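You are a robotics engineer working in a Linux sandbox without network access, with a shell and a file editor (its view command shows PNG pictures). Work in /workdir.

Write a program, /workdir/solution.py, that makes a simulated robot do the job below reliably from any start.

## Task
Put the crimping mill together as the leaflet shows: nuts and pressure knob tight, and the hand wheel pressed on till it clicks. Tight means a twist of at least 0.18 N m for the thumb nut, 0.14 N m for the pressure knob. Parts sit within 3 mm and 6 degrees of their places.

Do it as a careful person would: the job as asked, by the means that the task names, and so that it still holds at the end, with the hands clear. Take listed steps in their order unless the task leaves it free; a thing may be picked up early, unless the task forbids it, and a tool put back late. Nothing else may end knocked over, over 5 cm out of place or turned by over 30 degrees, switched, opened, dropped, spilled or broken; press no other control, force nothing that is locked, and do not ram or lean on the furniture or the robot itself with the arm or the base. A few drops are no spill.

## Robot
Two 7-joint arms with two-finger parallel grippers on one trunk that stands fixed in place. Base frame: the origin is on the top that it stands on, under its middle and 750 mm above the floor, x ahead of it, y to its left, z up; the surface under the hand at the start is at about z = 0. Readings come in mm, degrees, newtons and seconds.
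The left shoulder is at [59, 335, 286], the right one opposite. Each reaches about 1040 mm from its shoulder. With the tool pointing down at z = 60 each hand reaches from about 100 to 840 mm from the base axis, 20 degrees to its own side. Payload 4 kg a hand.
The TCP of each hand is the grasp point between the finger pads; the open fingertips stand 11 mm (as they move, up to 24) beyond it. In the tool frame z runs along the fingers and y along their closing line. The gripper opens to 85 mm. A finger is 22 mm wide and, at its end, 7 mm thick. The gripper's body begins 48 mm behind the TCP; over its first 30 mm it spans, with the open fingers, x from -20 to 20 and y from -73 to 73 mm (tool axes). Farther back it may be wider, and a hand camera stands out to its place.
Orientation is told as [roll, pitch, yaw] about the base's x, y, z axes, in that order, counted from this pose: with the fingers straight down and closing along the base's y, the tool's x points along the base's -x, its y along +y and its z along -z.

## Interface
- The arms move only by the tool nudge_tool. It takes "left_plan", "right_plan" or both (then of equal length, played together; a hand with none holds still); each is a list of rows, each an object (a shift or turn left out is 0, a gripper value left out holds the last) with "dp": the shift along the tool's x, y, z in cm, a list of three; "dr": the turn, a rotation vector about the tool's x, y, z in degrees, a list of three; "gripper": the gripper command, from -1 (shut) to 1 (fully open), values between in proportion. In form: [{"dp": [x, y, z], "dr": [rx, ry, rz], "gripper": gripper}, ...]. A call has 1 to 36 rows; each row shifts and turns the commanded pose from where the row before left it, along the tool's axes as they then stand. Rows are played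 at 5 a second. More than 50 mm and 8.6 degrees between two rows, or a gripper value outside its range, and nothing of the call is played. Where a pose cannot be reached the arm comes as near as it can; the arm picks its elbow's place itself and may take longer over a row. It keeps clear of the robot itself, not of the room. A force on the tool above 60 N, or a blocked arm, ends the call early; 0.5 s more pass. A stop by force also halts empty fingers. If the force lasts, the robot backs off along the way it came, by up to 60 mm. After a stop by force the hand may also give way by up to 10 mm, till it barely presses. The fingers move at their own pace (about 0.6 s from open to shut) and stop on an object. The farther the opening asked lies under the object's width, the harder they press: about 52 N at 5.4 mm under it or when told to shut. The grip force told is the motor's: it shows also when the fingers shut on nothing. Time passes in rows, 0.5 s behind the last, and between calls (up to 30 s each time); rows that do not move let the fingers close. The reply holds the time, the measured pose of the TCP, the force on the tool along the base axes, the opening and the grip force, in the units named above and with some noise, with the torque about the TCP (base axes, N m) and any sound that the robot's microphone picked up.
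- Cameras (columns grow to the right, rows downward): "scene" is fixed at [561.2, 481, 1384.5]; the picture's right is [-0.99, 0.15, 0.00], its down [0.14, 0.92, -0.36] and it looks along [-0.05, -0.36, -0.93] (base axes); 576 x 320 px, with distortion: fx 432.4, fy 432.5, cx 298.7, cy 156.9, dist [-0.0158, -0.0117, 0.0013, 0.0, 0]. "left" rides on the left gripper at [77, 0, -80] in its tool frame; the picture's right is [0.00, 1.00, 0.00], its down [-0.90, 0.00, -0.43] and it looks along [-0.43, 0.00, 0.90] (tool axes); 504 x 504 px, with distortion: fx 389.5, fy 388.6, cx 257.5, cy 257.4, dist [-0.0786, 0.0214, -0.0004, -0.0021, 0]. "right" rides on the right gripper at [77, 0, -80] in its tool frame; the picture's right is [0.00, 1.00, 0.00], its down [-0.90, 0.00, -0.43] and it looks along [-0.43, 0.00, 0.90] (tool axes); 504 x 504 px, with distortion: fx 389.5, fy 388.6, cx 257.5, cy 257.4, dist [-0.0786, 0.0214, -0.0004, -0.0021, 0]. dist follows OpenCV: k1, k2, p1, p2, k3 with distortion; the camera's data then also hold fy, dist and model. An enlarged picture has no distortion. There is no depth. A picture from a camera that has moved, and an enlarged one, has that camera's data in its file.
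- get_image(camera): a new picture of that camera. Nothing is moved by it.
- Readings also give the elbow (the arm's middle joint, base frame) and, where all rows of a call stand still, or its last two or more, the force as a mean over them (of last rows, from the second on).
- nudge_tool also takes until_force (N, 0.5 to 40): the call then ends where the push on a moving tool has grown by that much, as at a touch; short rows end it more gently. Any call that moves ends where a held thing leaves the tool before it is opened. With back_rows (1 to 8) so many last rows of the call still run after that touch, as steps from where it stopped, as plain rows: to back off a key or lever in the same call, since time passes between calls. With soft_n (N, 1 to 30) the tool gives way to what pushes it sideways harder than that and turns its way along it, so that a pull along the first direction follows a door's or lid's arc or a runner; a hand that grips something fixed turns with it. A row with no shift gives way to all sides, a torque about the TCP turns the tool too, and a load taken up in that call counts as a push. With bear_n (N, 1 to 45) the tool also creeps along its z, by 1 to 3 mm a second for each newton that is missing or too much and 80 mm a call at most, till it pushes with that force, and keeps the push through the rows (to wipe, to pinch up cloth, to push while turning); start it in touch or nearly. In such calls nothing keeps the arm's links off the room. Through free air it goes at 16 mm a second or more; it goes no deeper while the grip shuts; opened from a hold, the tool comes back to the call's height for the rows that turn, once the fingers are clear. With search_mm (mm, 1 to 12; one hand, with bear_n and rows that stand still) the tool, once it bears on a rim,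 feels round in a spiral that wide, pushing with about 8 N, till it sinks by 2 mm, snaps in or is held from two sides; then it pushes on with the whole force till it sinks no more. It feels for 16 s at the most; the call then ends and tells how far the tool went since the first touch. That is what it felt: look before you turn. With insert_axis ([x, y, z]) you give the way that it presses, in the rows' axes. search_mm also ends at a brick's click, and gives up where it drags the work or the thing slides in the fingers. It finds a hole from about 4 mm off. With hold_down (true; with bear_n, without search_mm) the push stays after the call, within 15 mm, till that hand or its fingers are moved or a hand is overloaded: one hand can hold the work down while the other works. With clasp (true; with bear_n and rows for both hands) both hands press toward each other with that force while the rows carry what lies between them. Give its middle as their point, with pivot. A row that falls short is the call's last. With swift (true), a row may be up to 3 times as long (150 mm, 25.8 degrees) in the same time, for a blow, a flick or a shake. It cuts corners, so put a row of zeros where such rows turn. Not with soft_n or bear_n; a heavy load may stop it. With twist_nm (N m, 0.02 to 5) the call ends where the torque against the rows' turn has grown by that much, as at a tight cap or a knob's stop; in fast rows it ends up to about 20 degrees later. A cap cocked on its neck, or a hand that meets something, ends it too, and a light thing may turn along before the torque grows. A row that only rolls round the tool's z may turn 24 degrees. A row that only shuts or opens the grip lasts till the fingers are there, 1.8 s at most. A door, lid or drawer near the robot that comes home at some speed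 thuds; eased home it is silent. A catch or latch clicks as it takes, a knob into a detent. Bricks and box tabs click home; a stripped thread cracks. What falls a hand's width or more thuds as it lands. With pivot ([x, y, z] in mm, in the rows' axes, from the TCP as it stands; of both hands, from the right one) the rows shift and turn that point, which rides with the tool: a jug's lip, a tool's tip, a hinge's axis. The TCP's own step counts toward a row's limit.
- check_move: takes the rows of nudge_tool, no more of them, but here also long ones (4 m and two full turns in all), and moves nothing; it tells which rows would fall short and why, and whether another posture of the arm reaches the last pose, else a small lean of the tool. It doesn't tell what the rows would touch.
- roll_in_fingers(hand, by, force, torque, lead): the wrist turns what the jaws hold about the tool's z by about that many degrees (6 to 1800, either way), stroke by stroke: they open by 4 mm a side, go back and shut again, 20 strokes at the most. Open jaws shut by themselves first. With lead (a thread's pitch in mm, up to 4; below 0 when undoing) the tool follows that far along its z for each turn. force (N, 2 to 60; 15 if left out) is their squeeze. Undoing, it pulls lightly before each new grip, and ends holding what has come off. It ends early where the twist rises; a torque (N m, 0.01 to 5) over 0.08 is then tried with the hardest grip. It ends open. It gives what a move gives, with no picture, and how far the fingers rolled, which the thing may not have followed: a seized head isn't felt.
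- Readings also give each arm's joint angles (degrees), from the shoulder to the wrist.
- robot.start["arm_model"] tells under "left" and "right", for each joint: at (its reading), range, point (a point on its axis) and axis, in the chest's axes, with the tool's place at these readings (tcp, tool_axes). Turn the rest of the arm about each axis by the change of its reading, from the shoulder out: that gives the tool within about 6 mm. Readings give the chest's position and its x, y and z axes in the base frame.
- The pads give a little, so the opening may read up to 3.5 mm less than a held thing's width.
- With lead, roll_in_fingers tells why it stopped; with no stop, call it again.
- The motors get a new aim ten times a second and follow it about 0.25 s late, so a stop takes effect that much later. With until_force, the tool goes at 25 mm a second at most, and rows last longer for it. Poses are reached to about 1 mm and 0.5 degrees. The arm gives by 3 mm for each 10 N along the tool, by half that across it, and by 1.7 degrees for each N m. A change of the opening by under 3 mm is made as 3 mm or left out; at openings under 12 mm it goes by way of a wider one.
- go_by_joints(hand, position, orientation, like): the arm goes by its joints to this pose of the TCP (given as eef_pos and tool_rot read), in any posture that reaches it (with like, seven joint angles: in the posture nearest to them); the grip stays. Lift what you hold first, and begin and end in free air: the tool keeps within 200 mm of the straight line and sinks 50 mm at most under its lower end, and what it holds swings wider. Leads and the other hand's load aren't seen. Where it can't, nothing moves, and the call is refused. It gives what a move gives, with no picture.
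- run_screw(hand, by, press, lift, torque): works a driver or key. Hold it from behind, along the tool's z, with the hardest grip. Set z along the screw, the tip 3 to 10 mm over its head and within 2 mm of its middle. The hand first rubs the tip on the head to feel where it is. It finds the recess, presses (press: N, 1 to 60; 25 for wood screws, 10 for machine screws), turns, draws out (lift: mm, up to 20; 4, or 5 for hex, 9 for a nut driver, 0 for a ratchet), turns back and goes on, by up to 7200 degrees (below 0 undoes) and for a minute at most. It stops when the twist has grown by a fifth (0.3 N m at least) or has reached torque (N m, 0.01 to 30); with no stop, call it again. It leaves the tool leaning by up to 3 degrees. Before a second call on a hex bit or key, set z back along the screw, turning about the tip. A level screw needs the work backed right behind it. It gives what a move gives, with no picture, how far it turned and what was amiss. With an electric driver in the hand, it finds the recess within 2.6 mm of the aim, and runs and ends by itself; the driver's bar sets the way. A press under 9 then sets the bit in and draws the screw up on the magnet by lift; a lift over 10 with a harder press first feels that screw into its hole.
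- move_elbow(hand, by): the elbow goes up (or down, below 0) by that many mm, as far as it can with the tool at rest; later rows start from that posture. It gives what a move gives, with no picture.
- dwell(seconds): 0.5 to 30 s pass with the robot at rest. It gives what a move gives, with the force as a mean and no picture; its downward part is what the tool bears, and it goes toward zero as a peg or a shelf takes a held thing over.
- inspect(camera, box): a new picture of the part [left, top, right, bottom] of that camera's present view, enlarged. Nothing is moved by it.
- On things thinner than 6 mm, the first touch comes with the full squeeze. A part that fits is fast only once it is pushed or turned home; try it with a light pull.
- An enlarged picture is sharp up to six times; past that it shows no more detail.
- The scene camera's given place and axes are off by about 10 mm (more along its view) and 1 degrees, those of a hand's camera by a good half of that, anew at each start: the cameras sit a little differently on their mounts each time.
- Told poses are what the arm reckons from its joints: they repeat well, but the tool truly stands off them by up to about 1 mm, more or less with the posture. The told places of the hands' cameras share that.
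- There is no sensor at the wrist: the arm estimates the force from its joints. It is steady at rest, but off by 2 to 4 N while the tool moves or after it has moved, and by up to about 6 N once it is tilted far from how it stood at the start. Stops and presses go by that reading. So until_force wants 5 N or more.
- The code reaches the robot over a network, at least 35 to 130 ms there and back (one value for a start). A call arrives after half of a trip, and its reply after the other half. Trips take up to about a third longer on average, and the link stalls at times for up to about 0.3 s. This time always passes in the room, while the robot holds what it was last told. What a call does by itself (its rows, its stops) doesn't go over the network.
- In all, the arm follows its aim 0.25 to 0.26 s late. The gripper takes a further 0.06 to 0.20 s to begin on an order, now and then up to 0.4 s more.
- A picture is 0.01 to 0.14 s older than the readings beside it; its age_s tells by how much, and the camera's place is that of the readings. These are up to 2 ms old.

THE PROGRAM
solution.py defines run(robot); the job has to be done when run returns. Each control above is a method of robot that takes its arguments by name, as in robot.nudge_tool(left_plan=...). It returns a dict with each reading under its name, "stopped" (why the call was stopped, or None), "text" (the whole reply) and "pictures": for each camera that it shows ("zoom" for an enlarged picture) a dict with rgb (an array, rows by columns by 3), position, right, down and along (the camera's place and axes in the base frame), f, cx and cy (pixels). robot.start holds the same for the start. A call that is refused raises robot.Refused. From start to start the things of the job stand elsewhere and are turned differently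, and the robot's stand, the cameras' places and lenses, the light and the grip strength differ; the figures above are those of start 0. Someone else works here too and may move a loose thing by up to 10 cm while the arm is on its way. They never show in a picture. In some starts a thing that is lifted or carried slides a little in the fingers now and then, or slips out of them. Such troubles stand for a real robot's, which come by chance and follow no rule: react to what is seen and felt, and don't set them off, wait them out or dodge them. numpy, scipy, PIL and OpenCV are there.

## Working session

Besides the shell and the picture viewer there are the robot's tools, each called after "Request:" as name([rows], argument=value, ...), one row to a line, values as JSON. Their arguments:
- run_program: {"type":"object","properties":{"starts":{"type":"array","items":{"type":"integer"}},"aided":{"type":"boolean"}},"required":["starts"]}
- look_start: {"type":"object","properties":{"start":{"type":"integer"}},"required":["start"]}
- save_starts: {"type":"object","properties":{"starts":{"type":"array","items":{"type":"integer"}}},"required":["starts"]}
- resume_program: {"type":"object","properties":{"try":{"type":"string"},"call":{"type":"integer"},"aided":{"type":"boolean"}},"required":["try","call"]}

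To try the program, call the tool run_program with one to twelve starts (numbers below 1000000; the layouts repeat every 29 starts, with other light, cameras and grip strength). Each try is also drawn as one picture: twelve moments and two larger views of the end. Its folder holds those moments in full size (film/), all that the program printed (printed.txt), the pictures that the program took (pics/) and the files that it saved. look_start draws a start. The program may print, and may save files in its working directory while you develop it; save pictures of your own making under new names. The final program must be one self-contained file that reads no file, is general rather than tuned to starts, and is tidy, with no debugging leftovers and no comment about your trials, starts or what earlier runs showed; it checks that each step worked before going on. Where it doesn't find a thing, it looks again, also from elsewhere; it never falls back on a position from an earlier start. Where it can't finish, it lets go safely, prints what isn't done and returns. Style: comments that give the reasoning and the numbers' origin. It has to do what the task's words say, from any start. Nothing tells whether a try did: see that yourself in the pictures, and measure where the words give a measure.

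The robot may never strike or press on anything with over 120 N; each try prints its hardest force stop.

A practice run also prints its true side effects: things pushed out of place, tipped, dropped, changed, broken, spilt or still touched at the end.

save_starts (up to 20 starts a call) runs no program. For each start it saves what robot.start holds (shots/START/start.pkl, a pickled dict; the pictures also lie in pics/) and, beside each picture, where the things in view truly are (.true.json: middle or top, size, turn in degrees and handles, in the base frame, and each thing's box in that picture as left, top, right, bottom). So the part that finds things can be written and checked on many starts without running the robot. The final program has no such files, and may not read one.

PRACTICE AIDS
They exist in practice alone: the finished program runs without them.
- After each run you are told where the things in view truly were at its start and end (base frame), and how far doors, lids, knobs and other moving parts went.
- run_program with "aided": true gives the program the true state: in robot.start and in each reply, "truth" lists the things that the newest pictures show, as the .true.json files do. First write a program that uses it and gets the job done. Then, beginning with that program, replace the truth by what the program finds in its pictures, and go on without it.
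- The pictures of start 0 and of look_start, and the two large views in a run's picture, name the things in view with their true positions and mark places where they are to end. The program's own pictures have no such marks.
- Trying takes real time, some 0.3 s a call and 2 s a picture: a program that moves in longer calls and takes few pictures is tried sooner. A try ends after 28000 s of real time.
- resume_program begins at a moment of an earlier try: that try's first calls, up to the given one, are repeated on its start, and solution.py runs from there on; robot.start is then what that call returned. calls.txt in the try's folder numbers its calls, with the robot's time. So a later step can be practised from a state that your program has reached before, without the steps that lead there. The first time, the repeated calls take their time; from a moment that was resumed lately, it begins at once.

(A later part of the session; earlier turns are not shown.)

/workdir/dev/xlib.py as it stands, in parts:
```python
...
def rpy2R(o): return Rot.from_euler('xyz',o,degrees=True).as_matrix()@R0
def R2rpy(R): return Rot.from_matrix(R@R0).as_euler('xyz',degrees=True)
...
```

Request:
run_program(starts=[3], aided=true)

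```text
start 3: the program ran to its end; ended at 205 s after 156 calls; force stops 0; side effects: none; picture: runs/007_start3/film.png
truly, at the start (base frame, mm): mill frame middle [544.0, -120.0, 55.0], turned -112.0 degrees; low bearing middle [591.0, -352.0, 11.0], turned -83.0 degrees; low bearing middle [677.0, -401.0, 11.0], turned 3.0 degrees; middle bearing middle [374.0, -333.0, 14.0], turned -102.0 degrees; middle bearing middle [640.0, -351.0, 19.0], turned -86.0 degrees; top bearing middle [648.0, -520.0, 14.0], turned -4.0 degrees; top bearing middle [568.0, -435.0, 14.0], turned 99.0 degrees; lower roller middle [496.0, -372.0, 25.0], turned 168.0 degrees; upper roller middle [428.0, -369.0, 25.0], turned 168.0 degrees; pressure bar middle [490.0, 147.0, 18.0], turned 89.0 degrees; top yoke middle [415.0, 149.0, 18.0], turned 89.0 degrees; feed table middle [565.0, 141.0, 25.0], turned 89.0 degrees; delivery table middle [633.0, 140.0, 25.0], turned 89.0 degrees; paper guide middle [697.0, -446.0, 10.0], turned -31.0 degrees; paper guide middle [471.0, -267.0, 15.0], turned -165.0 degrees; thumb nut middle [625.0, 302.0, 13.0], turned -153.0 degrees
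truly, at the end (base frame, mm): mill frame middle [544.0, -120.0, 55.0], turned -112.0 degrees; low bearing middle [591.0, -352.0, 11.0], turned -83.0 degrees; low bearing middle [677.0, -401.0, 11.0], turned 3.0 degrees; middle bearing middle [374.0, -333.0, 14.0], turned -102.0 degrees; middle bearing middle [640.0, -351.0, 19.0], turned -86.0 degrees; top bearing middle [648.0, -520.0, 14.0], turned -4.0 degrees; top bearing middle [568.0, -435.0, 14.0], turned 99.0 degrees; lower roller middle [496.0, -372.0, 25.0], turned 168.0 degrees; upper roller middle [428.0, -369.0, 25.0], turned 168.0 degrees; pressure bar middle [490.0, 147.0, 18.0], turned 89.0 degrees; top yoke middle [415.0, 149.0, 18.0], turned 89.0 degrees; feed table middle [565.0, 141.0, 25.0], turned 89.0 degrees; delivery table middle [633.0, 140.0, 25.0], turned 89.0 degrees; paper guide middle [697.0, -446.0, 10.0], turned -31.0 degrees; paper guide middle [471.0, -267.0, 15.0], turned -165.0 degrees; thumb nut middle [625.0, 302.0, 13.0], turned -153.0 degrees
0, 20.0]}, {'name': 'paper guide', 'centre': [471.0, -267.0, 15.0], 'size': [8.0, 38.0, 20.0], 'yaw': -165.0, 'tilt': 1, 'foot_top_z': [5.0, 25.0]}, {'name': 'thumb nut', 'centre': [625.0, 302.0, 13.0], 'size': [26.0, 26.0, 15.0], 'yaw': -153.0, 'tilt': 0, 'foot_top_z': [5.0, 20.0]}]
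[{'name': 'mill frame', 'centre': [544.0, -120.0, 55.0], 'size': [150.0, 160.0, 110.0], 'yaw': -112.0, 'tilt': 0, 'foot_top_z': [0.0, 110.0]}, {'name': 'low bearing', 'centre': [591.0, -352.0, 11.0], 'size': [19.0, 28.0, 12.0], 'yaw': -83.0, 'tilt': 0, 'foot_top_z': [5.0, 17.0]}, {'name': 'low bearing', 'centre': [677.0, -401.0, 11.0], 'size': [19.0, 28.0, 12.0], 'yaw': 3.0, 'tilt': 0, 'foot_top_z': [5.0, 17.0]}, {'name': 'middle bearing', 'centre': [374.0, -333.0, 14.0], 'size': [19.0, 28.0, 27.0], 'yaw': -102.0, 'tilt': 0, 'foot_top_z': [0.0, 27.0]}, {'name': 'middle bearing', 'centre': [640.0, -351.0, 19.0], 'size': [19.0, 28.0, 27.0], 'yaw': -86.0, 'tilt': 0, 'foot_top_z': [5.0, 32.0]}, {'name': 'top bearing', 'centre': [648.0, -520.0, 14.0], 'size': [19.0, 28.0, 18.0], 'yaw': -4.0, 'tilt': 0, 'foot_top_z': [5.0, 23.0]}, {'name': 'top bearing', 'centre': [568.0, -435.0, 14.0], 'size': [19.0, 28.0, 18.0], 'yaw': 99.0, 'tilt': 0, 'foot_top_z': [5.0, 23.0]}, {'name': 'lower roller', 'centre': [496.0, -372.0, 25.0], 'size': [27.0, 27.0, 175.0], 'yaw': 168.0, 'tilt': 90, 'foot_top_z': [10.0, 40.0]}, {'name': 'upper roller', 'centre': [428.0, -369.0, 25.0], 'size': [27.0, 27.0, 153.0], 'yaw': 168.0, 'tilt': 90, 'foot_top_z': [10.0, 40.0]}, {'name': 'pressure bar', 'centre': [490.0, 147.0, 18.0], 'size': [141.0, 28.0, 8.0], 'yaw': 89.0, 'tilt': 0, 'foot_top_z': [14.0, 22.0]}, {'name': 'top yoke', 'centre': [415.0, 149.0, 18.0], 'size': [140.0, 56.0, 8.0], 'yaw': 89.0, 'tilt': 0, 'foot_top_z': [14.0, 22.0]}, {'name': 'feed table', 'centre': [565.0, 141.0, 25.0], 'size': [96.0, 50.0, 41.0], 'yaw': 89.0, 'tilt': 0, 'foot_top_z': [5.0, 46.0]}, {'name': 'delivery table', 'centre': [633.0, 140.0, 25.0], 'size': [96.0, 50.0, 41.0], 'yaw': 89.0, 'tilt': 0, 'foot_top_z': [5.0, 46.0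]}, {'name': 'paper guide', 'centre': [697.0, -446.0, 10.0], 'size': [8.0, 38.0, 20.0], 'yaw': -31.0, 'tilt': 0, 'foot_top_z': [0.0, 20.0]}, {'name': 'paper guide', 'centre': [471.0, -267.0, 15.0], 'size': [8.0, 38.0, 20.0], 'yaw': -165.0, 'tilt': 1, 'foot_top_z': [5.0, 25.0]}, {'name': 'thumb nut', 'centre': [625.0, 302.0, 13.0], 'size': [26.0, 26.0, 15.0], 'yaw': -153.0, 'tilt': 0, 'foot_top_z': [5.0, 20.0]}]
```

```bash
cd /workdir; ls runs/007_start3; head -c 1200 runs/007_start3/printed.txt; cat > dev/sheet.py <<'EOF'
import pickle,cv2,numpy as np,sys
def sheet(ims,cols,out='/tmp/a.png',scale=1):
    ims=[cv2.resize(i,None,fx=scale,fy=scale,interpolation=cv2.INTER_AREA) if scale!=1 else i for i in ims]
    h=max(i.shape[0] for i in ims); w=max(i.shape[1] for i in ims)
    rows=(len(ims)+cols-1)//cols
    S=np.zeros((rows*h,cols*w,3),np.uint8)
    for k,i in enumerate(ims): S[k//cols*h:k//cols*h+i.shape[0],k%cols*w:k%cols*w+i.shape[1]]=i
    cv2.imwrite(out,S[:,:,::-1])
EOF
cd dev; python3 -c "
from sheet import *
L=pickle.load(open('../runs/007_start3/log.pkl','rb'))
F=[p['rgb'] for p in L if p['tag']=='frame']
sheet([F[0],F[6],F[7],F[5],F[8],F[9]],3)
sheet([p['rgb'] for p in L if p['tag'] in('low','mid','top','guide')],4,'/tmp/b.png',.7)
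"
```

```text
calls.txt
film
film.png
log.pkl
pics
printed.txt
solution.py
338 [483.8, -94.8, 258.2] [0.0, 0.1, -21.8] [-6.4, 42.2, -68.1, 80.2, 38.8, 83.0, 97.5] None 3.9881997108459473
293 [518.4, -61.0, 257.7] [-0.1, -0.2, -67.4] [4.7, 42.2, -53.2, 69.6, 32.9, 83.4, 58.8] None 7.981860399246216
248 [569.2, -59.8, 258.2] [-0.1, 0.2, -112.1] [10.0, 44.9, -42.0, 58.1, 28.0, 85.8, 23.2] None 11.580680847167969
203 [603.5, -95.1, 258.7] [-0.1, 0.0, -156.9] [10.1, 45.2, -32.7, 53.5, 22.5, 86.5, -12.7] None 15.075319051742554
158 [603.7, -142.7, 258.8] [0.0, 0.2, 158.2] [8.8, 40.7, -22.3, 59.0, 14.7, 82.6, -49.7] None 18.565316915512085
113 [569.6, -180.0, 258.3] [-0.2, 0.1, 112.9] [8.8, 33.1, -13.5, 70.9, 7.7, 76.6, -89.1] None 21.96631383895874
68 [519.6, -180.2, 258.5] [0.1, 0.1, 68.2] [15.9, 26.1, -3.0, 81.6, 1.4, 72.4, -130.8] None 25.394566297531128
[{'name': 'mill frame', 'centre': [544.0, -120.0, 55.0], 'size': [150.0, 160.0, 110.0], 'yaw': -112.0, 'tilt': 0, 'foot_top_z': [0.0, 110.0]}, {'name': 'low bearing', 'centre': [591.0, -352.0, 11.0], 'size': [19.0, 28.0, 12.0], 'yaw': -83.0, 'tilt': 0, 'foot_top_z': [5.0, 17.0]}, {'name': 'low bearing', 'centre': [677.0, -401.0, 11.0], 'size': [19.0, 28.0, 12.0], 'yaw': 3.0, 'tilt': 0, 'foot_top_z': [5.0, 17
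```

View /tmp/a.png

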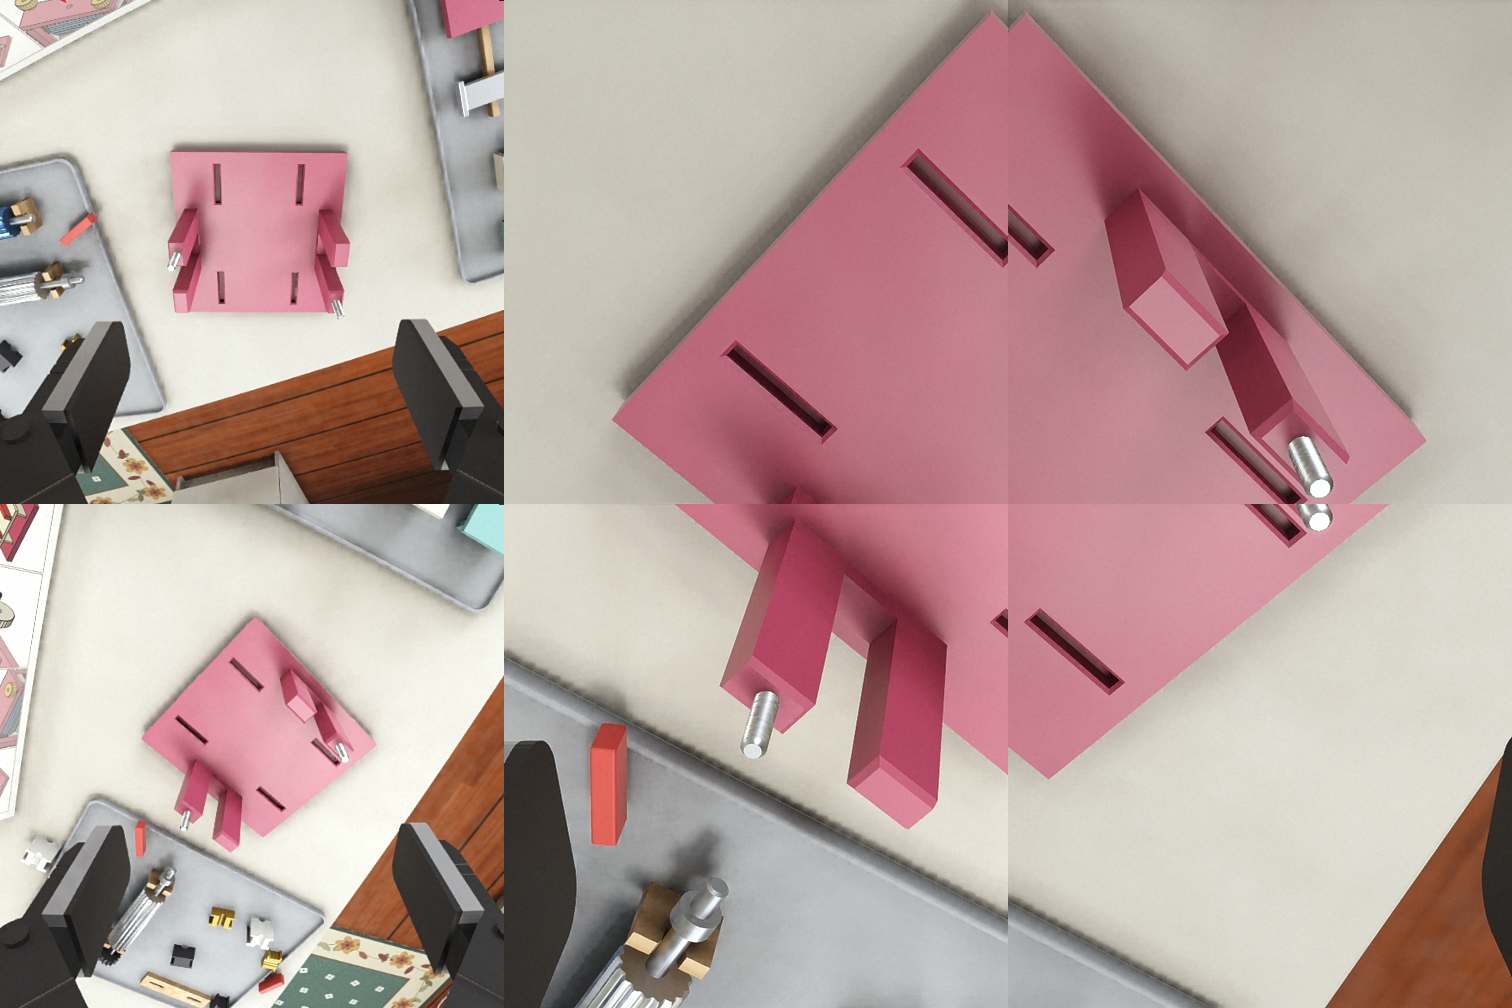

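View /tmp/b.png

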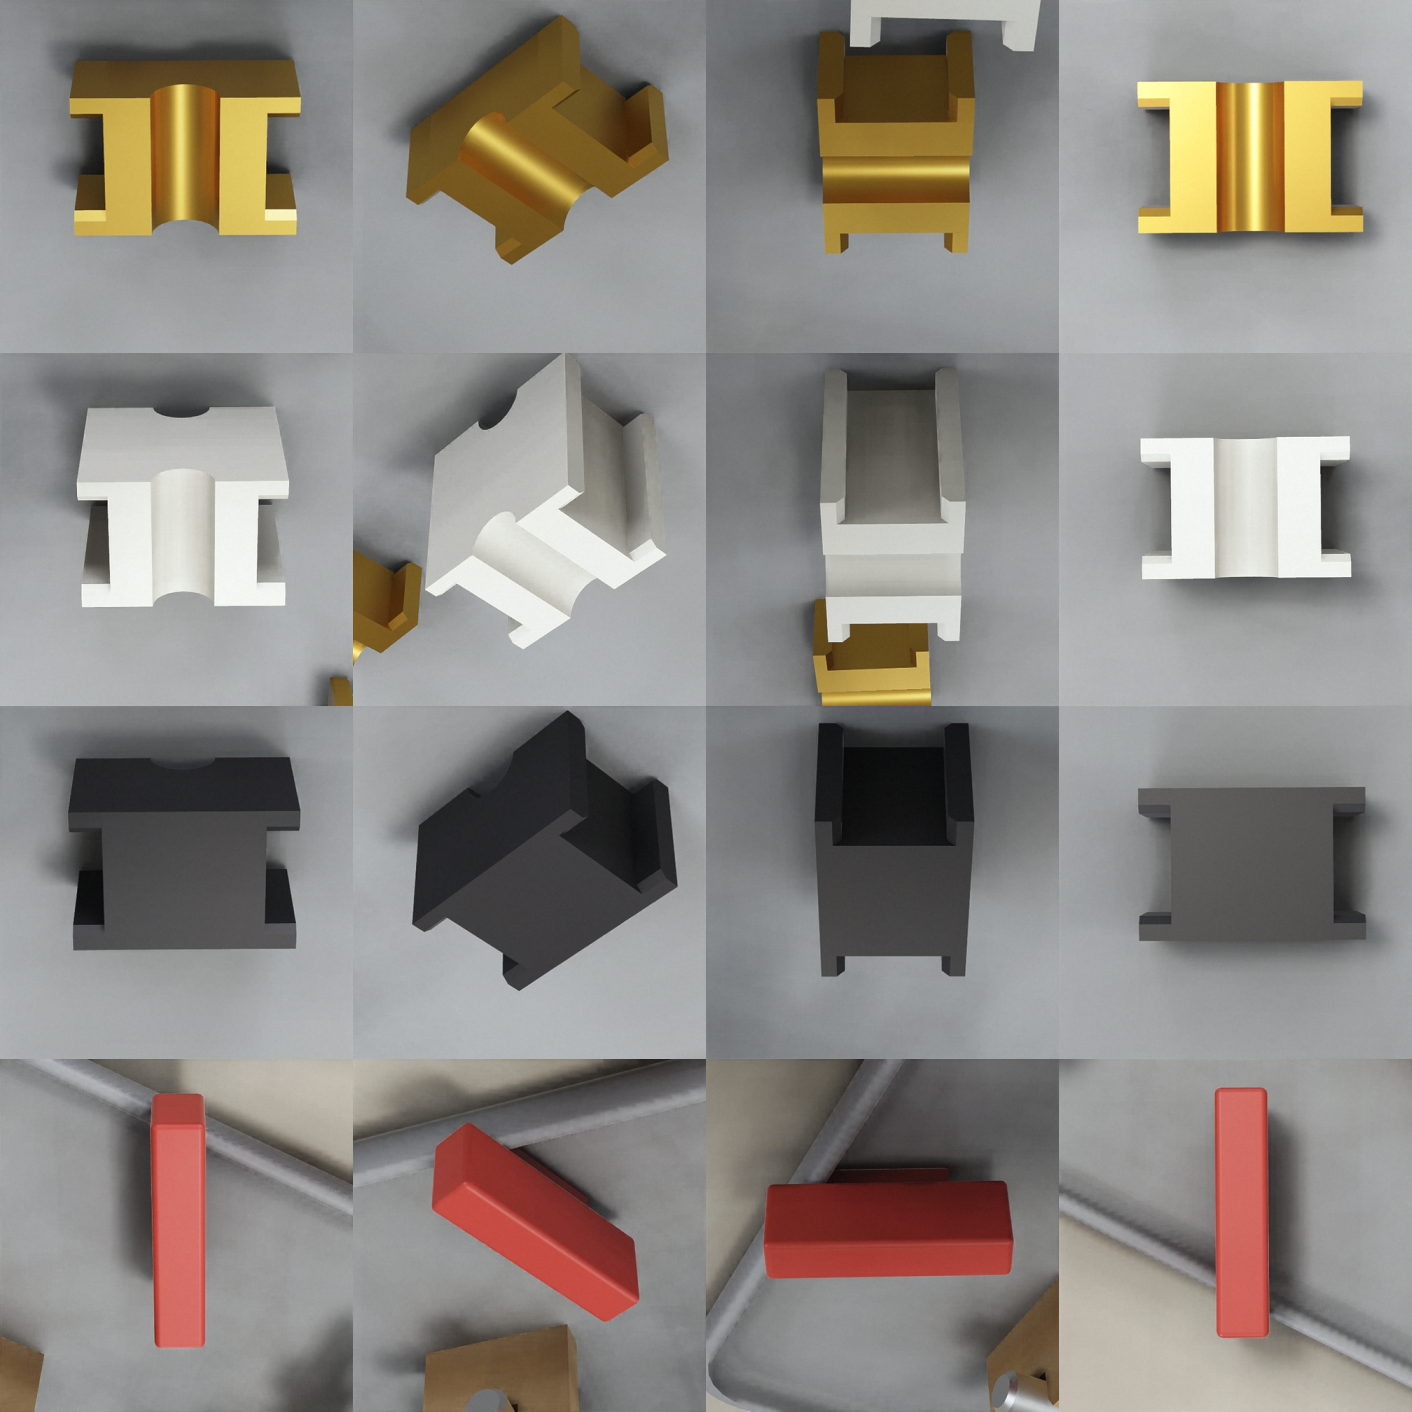

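```bash
cd /workdir/dev; python3 -c "
from sheet import *
L=pickle.load(open('../runs/007_start3/log.pkl','rb'))
g=lambda t:[p['rgb'] for p in L if p['tag']==t]
sheet([g('lower')[0],g('lower')[1],g('upper')[0],g('bar')[0],g('yoke')[0],g('feed')[0],g('bar')[1],g('feed')[1],g('deliv')[2]],3)
sheet([p['rgb'] for p in L if p['tag'] in('nut','knob','wheel','holder')],4,'/tmp/b.png',.7)
"
```

```text
(no output)
```

View /tmp/a.png

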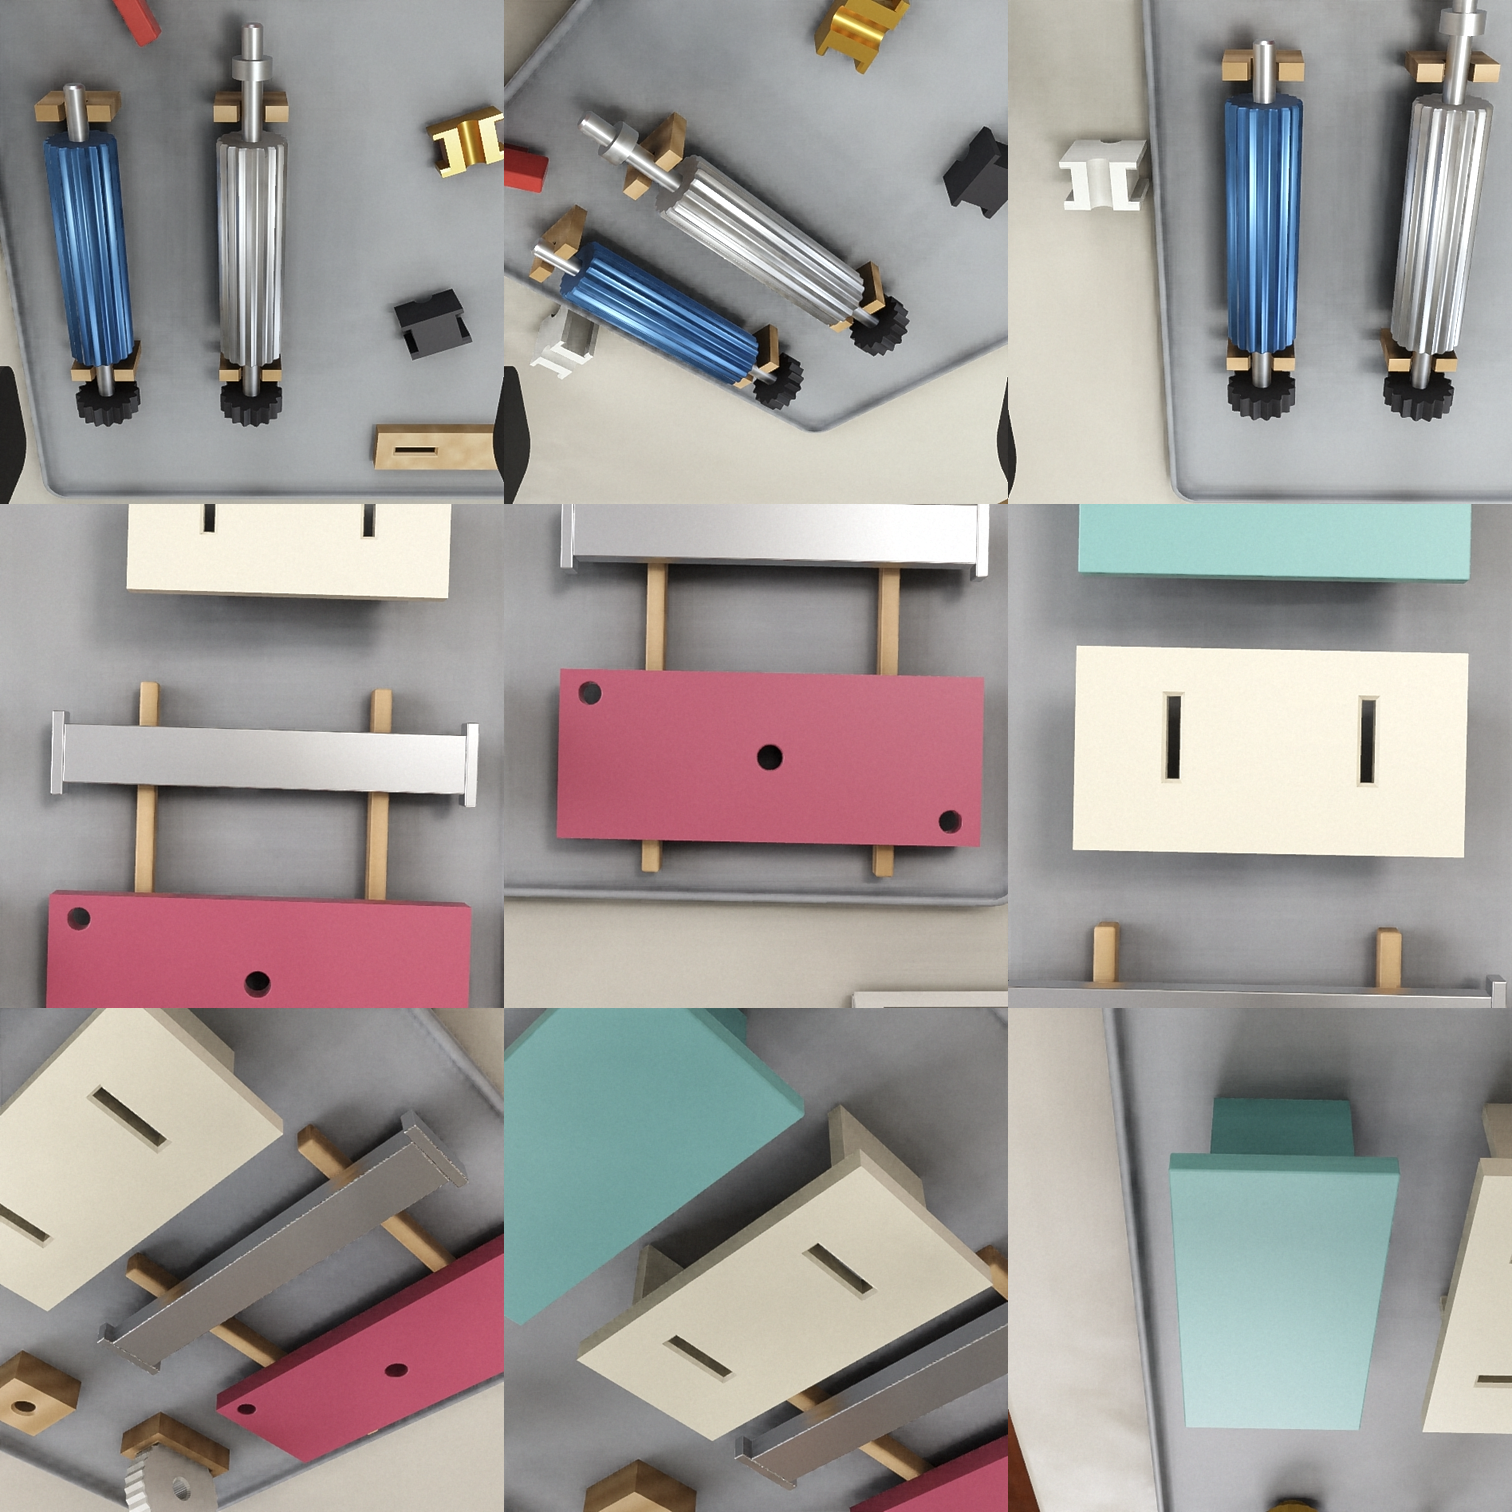

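View /tmp/b.png

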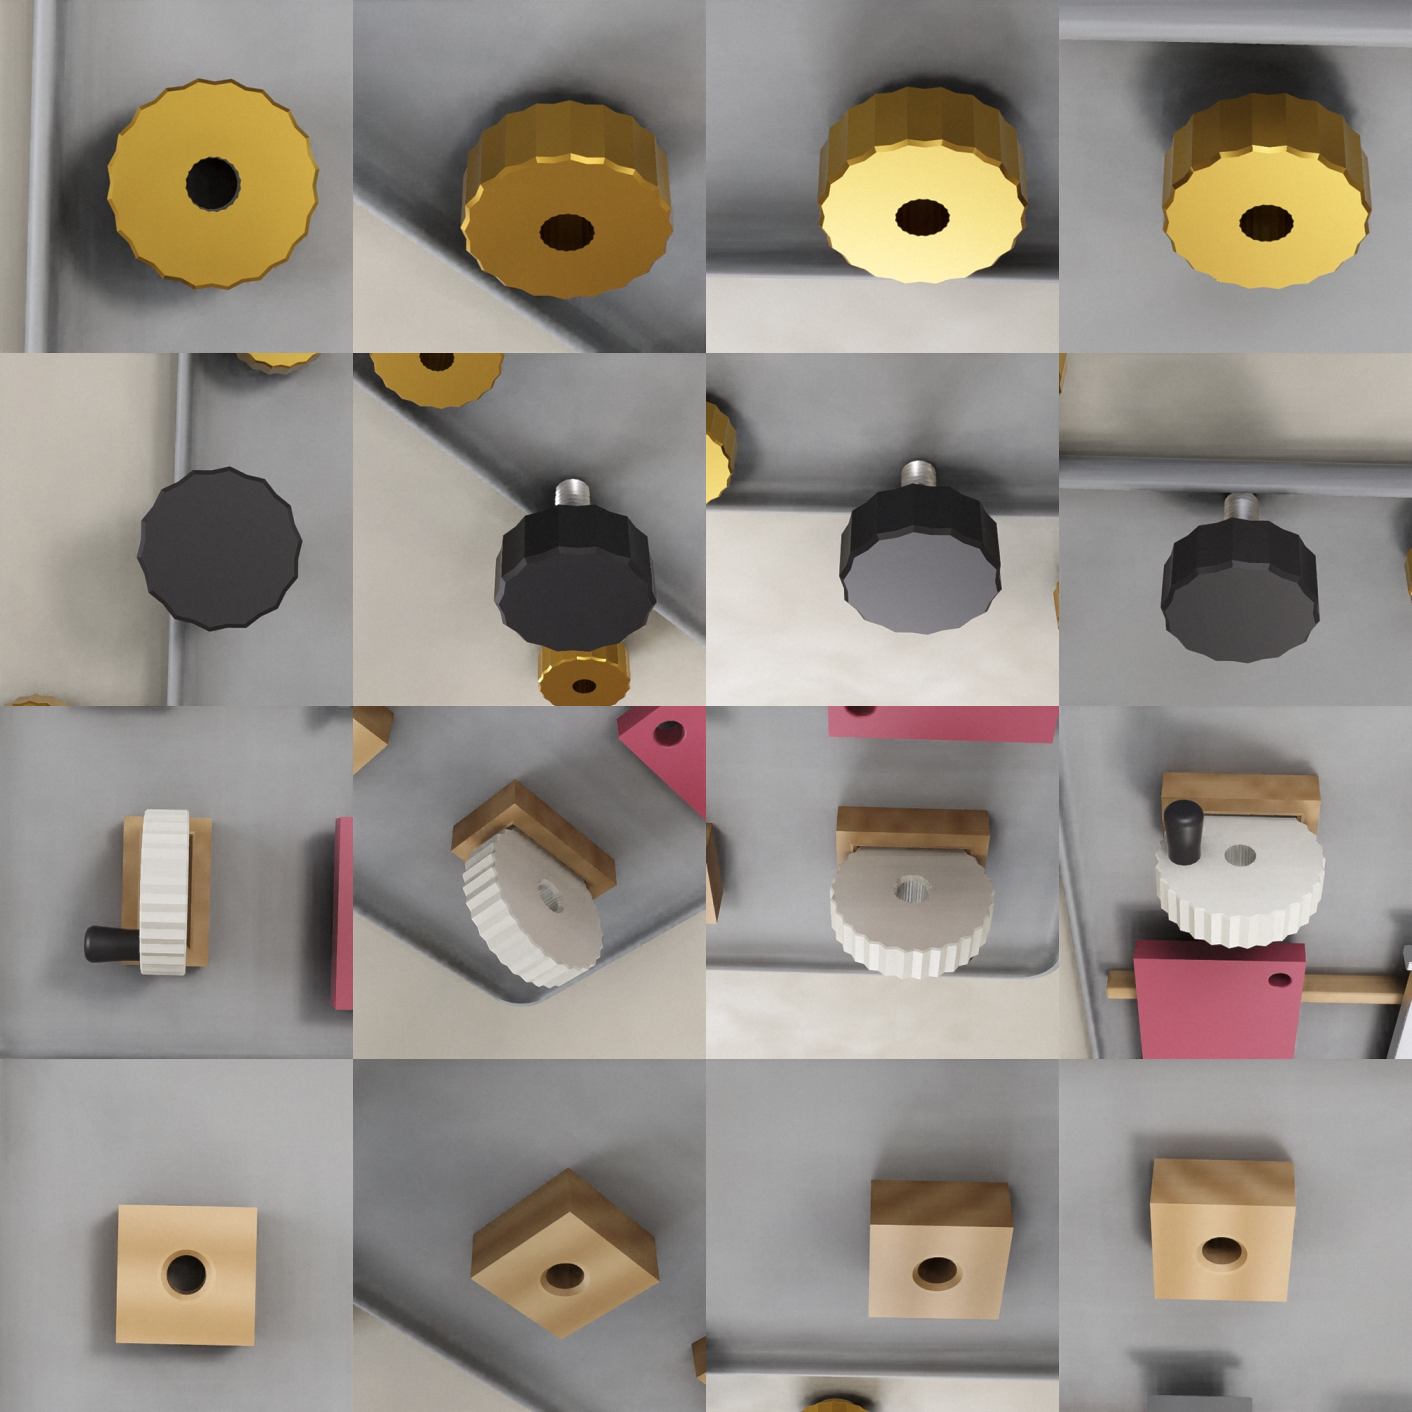

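```bash
cd /workdir
cd dev; cat > /tmp/t.py <<'EOF'
import pickle,numpy as np
from xlib import *
np.set_printoptions(precision=2,suppress=True,linewidth=150)
for h in('left','right'):
    A=[]
    for i in range(29):
        d=pickle.load(open(f'../shots/{i}/start.pkl','rb')); p=d['pictures'][h]
        R=rpy2R(d[h+'_tool_rot']); C=np.array([p['right'],p['down'],p['along']]).T
        A.append(np.r_[R.T@(p['position']-d[h+'_eef_pos']),Rot.from_matrix(R.T@C).as_euler('xyz',degrees=True),p['f'],p['fy'],p['cx'],p['cy'],p['dist'][:2]*100])
    A=np.array(A); print(h,A.mean(0),A.std(0))
L=pickle.load(open('../runs/007_start3/log.pkl','rb'))
for h in('left','right'):
    A=[]
    for p in L:
        if p['hand']!=h: continue
        R=p['R']; C=np.array([p['right'],p['down'],p['along']]).T
        A.append(np.r_[R.T@(p['position']-p['p']),Rot.from_matrix(R.T@C).as_euler('xyz',degrees=True)])
    A=np.array(A); print(h,A.mean(0),A.std(0))
for p in L[:5]+L[35:37]: print({k:p[k] for k in('f','cx','cy','position')},p['rgb'].shape)
EOF
PYTHONPATH=. python3 /tmp/t.py
```

```text
Traceback (most recent call last):
  File "/tmp/t.py", line 2, in <module>
    from xlib import *
  File "/workdir/dev/xlib.py", line 1, in <module>
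    import numpy as np, time, pickle, cv2
ModuleNotFoundError: No module named 'cv2'
```

Request:
save_starts(starts=[32,61])

```text
shots/32: start.pkl, pics/000_scene.true.json, pics/000_right.true.json, pics/000_left.true.json
shots/61: start.pkl, pics/000_scene.true.json, pics/000_right.true.json, pics/000_left.true.json
```

```bash
cd /workdir/dev; cp /tmp/t.py t.py; python3 t.py; python3 -c "
import json
for s in (3,32,61):
    print([(t['centre'][:2],t['yaw']) for t in json.load(open(f'../shots/{s}/pics/000_scene.true.json'))['things']][:9])
"
```

```text
left [ 77.02   0.06 -79.69 -25.49  -0.01  90.   389.5  388.6  257.5  257.4   -7.86   2.14] [0.24 0.19 0.26 0.05 0.05 0.05 0.   0.   0.   0.   0.   0.  ]
right [ 76.73  -0.22 -79.7  -25.48   0.01  89.99 389.5  388.6  257.5  257.4   -7.86   2.14] [0.69 0.61 0.48 0.05 0.05 0.04 0.   0.   0.   0.   0.   0.  ]
left [ 76.95   0.03 -79.64 -25.5    0.    90.01] [0.26 0.23 0.27 0.04 0.04 0.04]
right [ 77.12  -0.34 -79.85 -25.48   0.02  89.96] [0.6  0.56 0.25 0.04 0.05 0.08]
{'f': 389.5, 'cx': 257.5, 'cy': 257.4, 'position': array([412.9, -65.8, 338.1])} (504, 504, 3)
{'f': 1280.1, 'cx': 494.2, 'cy': 495.0, 'position': array([412.8, -65.8, 338.2])} (504, 504, 3)
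{'f': 1277.2, 'cx': 24.9, 'cy': 495.1, 'position': array([412.8, -65.8, 338.2])} (504, 504, 3)
{'f': 1280.8, 'cx': 494.5, 'cy': 24.4, 'position': array([412.8, -65.9, 338.2])} (504, 504, 3)
{'f': 1276.5, 'cx': 25.0, 'cy': 24.5, 'position': array([412.8, -66. , 338.1])} (504, 504, 3)
{'f': 2171.9, 'cx': 254.5, 'cy': 254.1, 'position': array([ 581.8, -270.8,  180.6])} (504, 504, 3)
{'f': 2171.9, 'cx': 254.5, 'cy': 254.1, 'position': array([ 674.8, -244.9,  144.7])} (504, 504, 3)
[([544.0, -120.0], -112.0), ([591.0, -352.0], -83.0), ([677.0, -401.0], 3.0), ([374.0, -333.0], -102.0), ([640.0, -351.0], -86.0), ([648.0, -520.0], -4.0), ([568.0, -435.0], 99.0), ([496.0, -372.0], 168.0), ([428.0, -369.0], 168.0)]
[([544.0, -120.0], -112.0), ([591.0, -352.0], -83.0), ([677.0, -401.0], 3.0), ([374.0, -333.0], -102.0), ([640.0, -351.0], -86.0), ([648.0, -520.0], -4.0), ([568.0, -435.0], 99.0), ([496.0, -372.0], 168.0), ([428.0, -369.0], 168.0)]
[([544.0, -120.0], -112.0), ([591.0, -352.0], -83.0), ([677.0, -401.0], 3.0), ([374.0, -333.0], -102.0), ([640.0, -351.0], -86.0), ([648.0, -520.0], -4.0), ([568.0, -435.0], 99.0), ([496.0, -372.0], 168.0), ([428.0, -369.0], 168.0)]
```

```bash
cd /workdir/dev; cat > t.py <<'EOF'
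import pickle,numpy as np
from xlib import *
np.set_printoptions(precision=2,suppress=True,linewidth=150)
L=pickle.load(open('../runs/007_start3/log.pkl','rb'))
M=Rot.from_euler('xyz',[-25.49,0,90],degrees=True).as_matrix()
for p in L[0:35:5]+L[35:47]+L[59:67]:
    C=np.array([p['right'],p['down'],p['along']]).T
    R=C@M.T
    print(p['hand'],p['p'],R2rpy(R).round(0),p['position']-R@[77,0,-79.7]-p['p'],Rot.from_matrix(R@p['R'].T).as_rotvec(degrees=True))
for i in range(6):
  d=pickle.load(open(f'../shots/{i}/start.pkl','rb'))
  for h in('left','right'):
    p=d['pictures'][h];C=np.array([p['right'],p['down'],p['along']]).T;R=C@M.T
    print(i,h,p['position']-R@[77,0,-79.7]-d[h+'_eef_pos'],end=' ')
  print()
EOF
python3 t.py
```

```text
right [483.8 -94.8 258.2] [ -0.   0. -22.] [0.44 0.23 0.13] [-0.1  -0.01 -0.07]
right [518.4 -61.  257.7] [ -0.  -0. -67.] [ 0.24  0.78 -0.09] [-0.03  0.    0.05]
right [569.2 -59.8 258.2] [  -0.    0. -112.] [ 0.    0.9  -0.32] [-0.02  0.06  0.07]
right [603.5 -95.1 258.7] [  -0.    0. -157.] [0.29 0.71 0.24] [-0.   -0.05 -0.  ]
right [ 603.7 -142.7  258.8] [  0.   0. 158.] [ 0.52  0.68 -0.05] [-0.05 -0.05  0.03]
right [ 569.6 -180.   258.3] [ -0.   0. 113.] [ 0.37  0.49 -0.01] [-0.07  0.03  0.02]
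right [ 519.6 -180.2  258.5] [ 0.  0. 68.] [0.38 0.69 0.09] [0.04 0.05 0.04]
right [ 590.6 -347.9  100.8] [ -0.  -0. -83.] [0.36 0.61 0.13] [-0.03  0.02 -0.05]
right [ 612.7 -324.1   95.7] [  -0.  -20. -128.] [0.76 0.75 0.38] [ 0.05  0.01 -0.  ]
right [ 626.  -347.2   95.6] [  -0.  -20. -173.] [0.09 0.13 0.34] [ 0.02 -0.04 -0.13]
right [ 587.1 -318.6   95.8] [-0. 25. 97.] [0.32 1.27 0.09] [-0.01 -0.01  0.05]
right [ 640.  -345.8  111.1] [  0.  -0. -86.] [ 0.44  0.67 -0.06] [ 0.02 -0.01 -0.08]
right [ 663.7 -323.9  103.2] [  -0.  -20. -131.] [0.05 0.76 0.6 ] [-0.06 -0.02  0.  ]
right [ 675.2 -348.2  103.3] [  -0.  -20. -176.] [ 0.61  0.55 -0.13] [ 0.03 -0.02 -0.02]
right [ 637.6 -317.2  104.2] [ 0. 25. 94.] [0.49 1.4  0.12] [ 0.04 -0.02 -0.01]
right [ 567.4 -430.6  105.4] [  0.   0. -81.] [ 0.14  0.35 -0.15] [ 0.01  0.02 -0.05]
right [ 589.1 -405.7   98.2] [  -0.  -20. -126.] [ 0.19  0.89 -0.16] [0.04 0.03 0.04]
right [ 602.9 -429.2   98.2] [  -0.  -20. -171.] [0.47 0.5  0.29] [-0.   -0.02  0.05]
right [ 563.  -401.8   99.3] [-0. 25. 99.] [0.2  0.87 0.06] [ 0.03  0.04 -0.05]
left [457.1 147.1 173.7] [  -0.   25. -180.] [ 0.11 -0.02 -0.17] [ 0.04  0.02 -0.05]
left [550.7  87.  151.8] [  0. -20. 135.] [ 0.13 -0.53 -0.71] [-0.03 -0.01 -0.  ]
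left [489.5  61.3 151.2] [ -0. -20.  90.] [-0.19 -0.12  0.19] [-0.03 -0.    0.02]
left [488.6 232.5 151.2] [ -0. -20. -89.] [ 0.36 -0.29 -0.2 ] [ 0.01  0.   -0.04]
left [380.9 149.5 173.2] [ -0.  25. 180.] [-0.09  0.06 -0.02] [-0.03  0.04 -0.04]
left [475.3  88.5 151.2] [  1. -20. 135.] [-0.33 -0.2  -0.33] [ 0.07  0.02 -0.01]
left [415.2  63.3 151.4] [ -0. -20.  90.] [ 0.19 -0.14 -0.05] [-0.02  0.04 -0.07]
left [415.9 235.1 151.5] [ -0. -20. -90.] [-0.19 -0.35 -0.09] [-0.02  0.03 -0.09]
0 left [-0.04  0.53 -0.24] 0 right [-0.02 -1.14 -0.02] 
1 left [-0.09  0.3   0.11] 1 right [-0.92 -0.28 -0.03] 
2 left [-0.19  0.15  0.11] 2 right [ 1.17 -0.4   0.05] 
3 left [-0.05 -0.01 -0.04] 3 right [0.23 0.82 0.12] 
4 left [ 0.25 -0.25  0.34] 4 right [ 0.79 -0.44  0.08] 
5 left [-0.09 -0.11  0.3 ] 5 right [-0.26 -0.52  0.13] 
```

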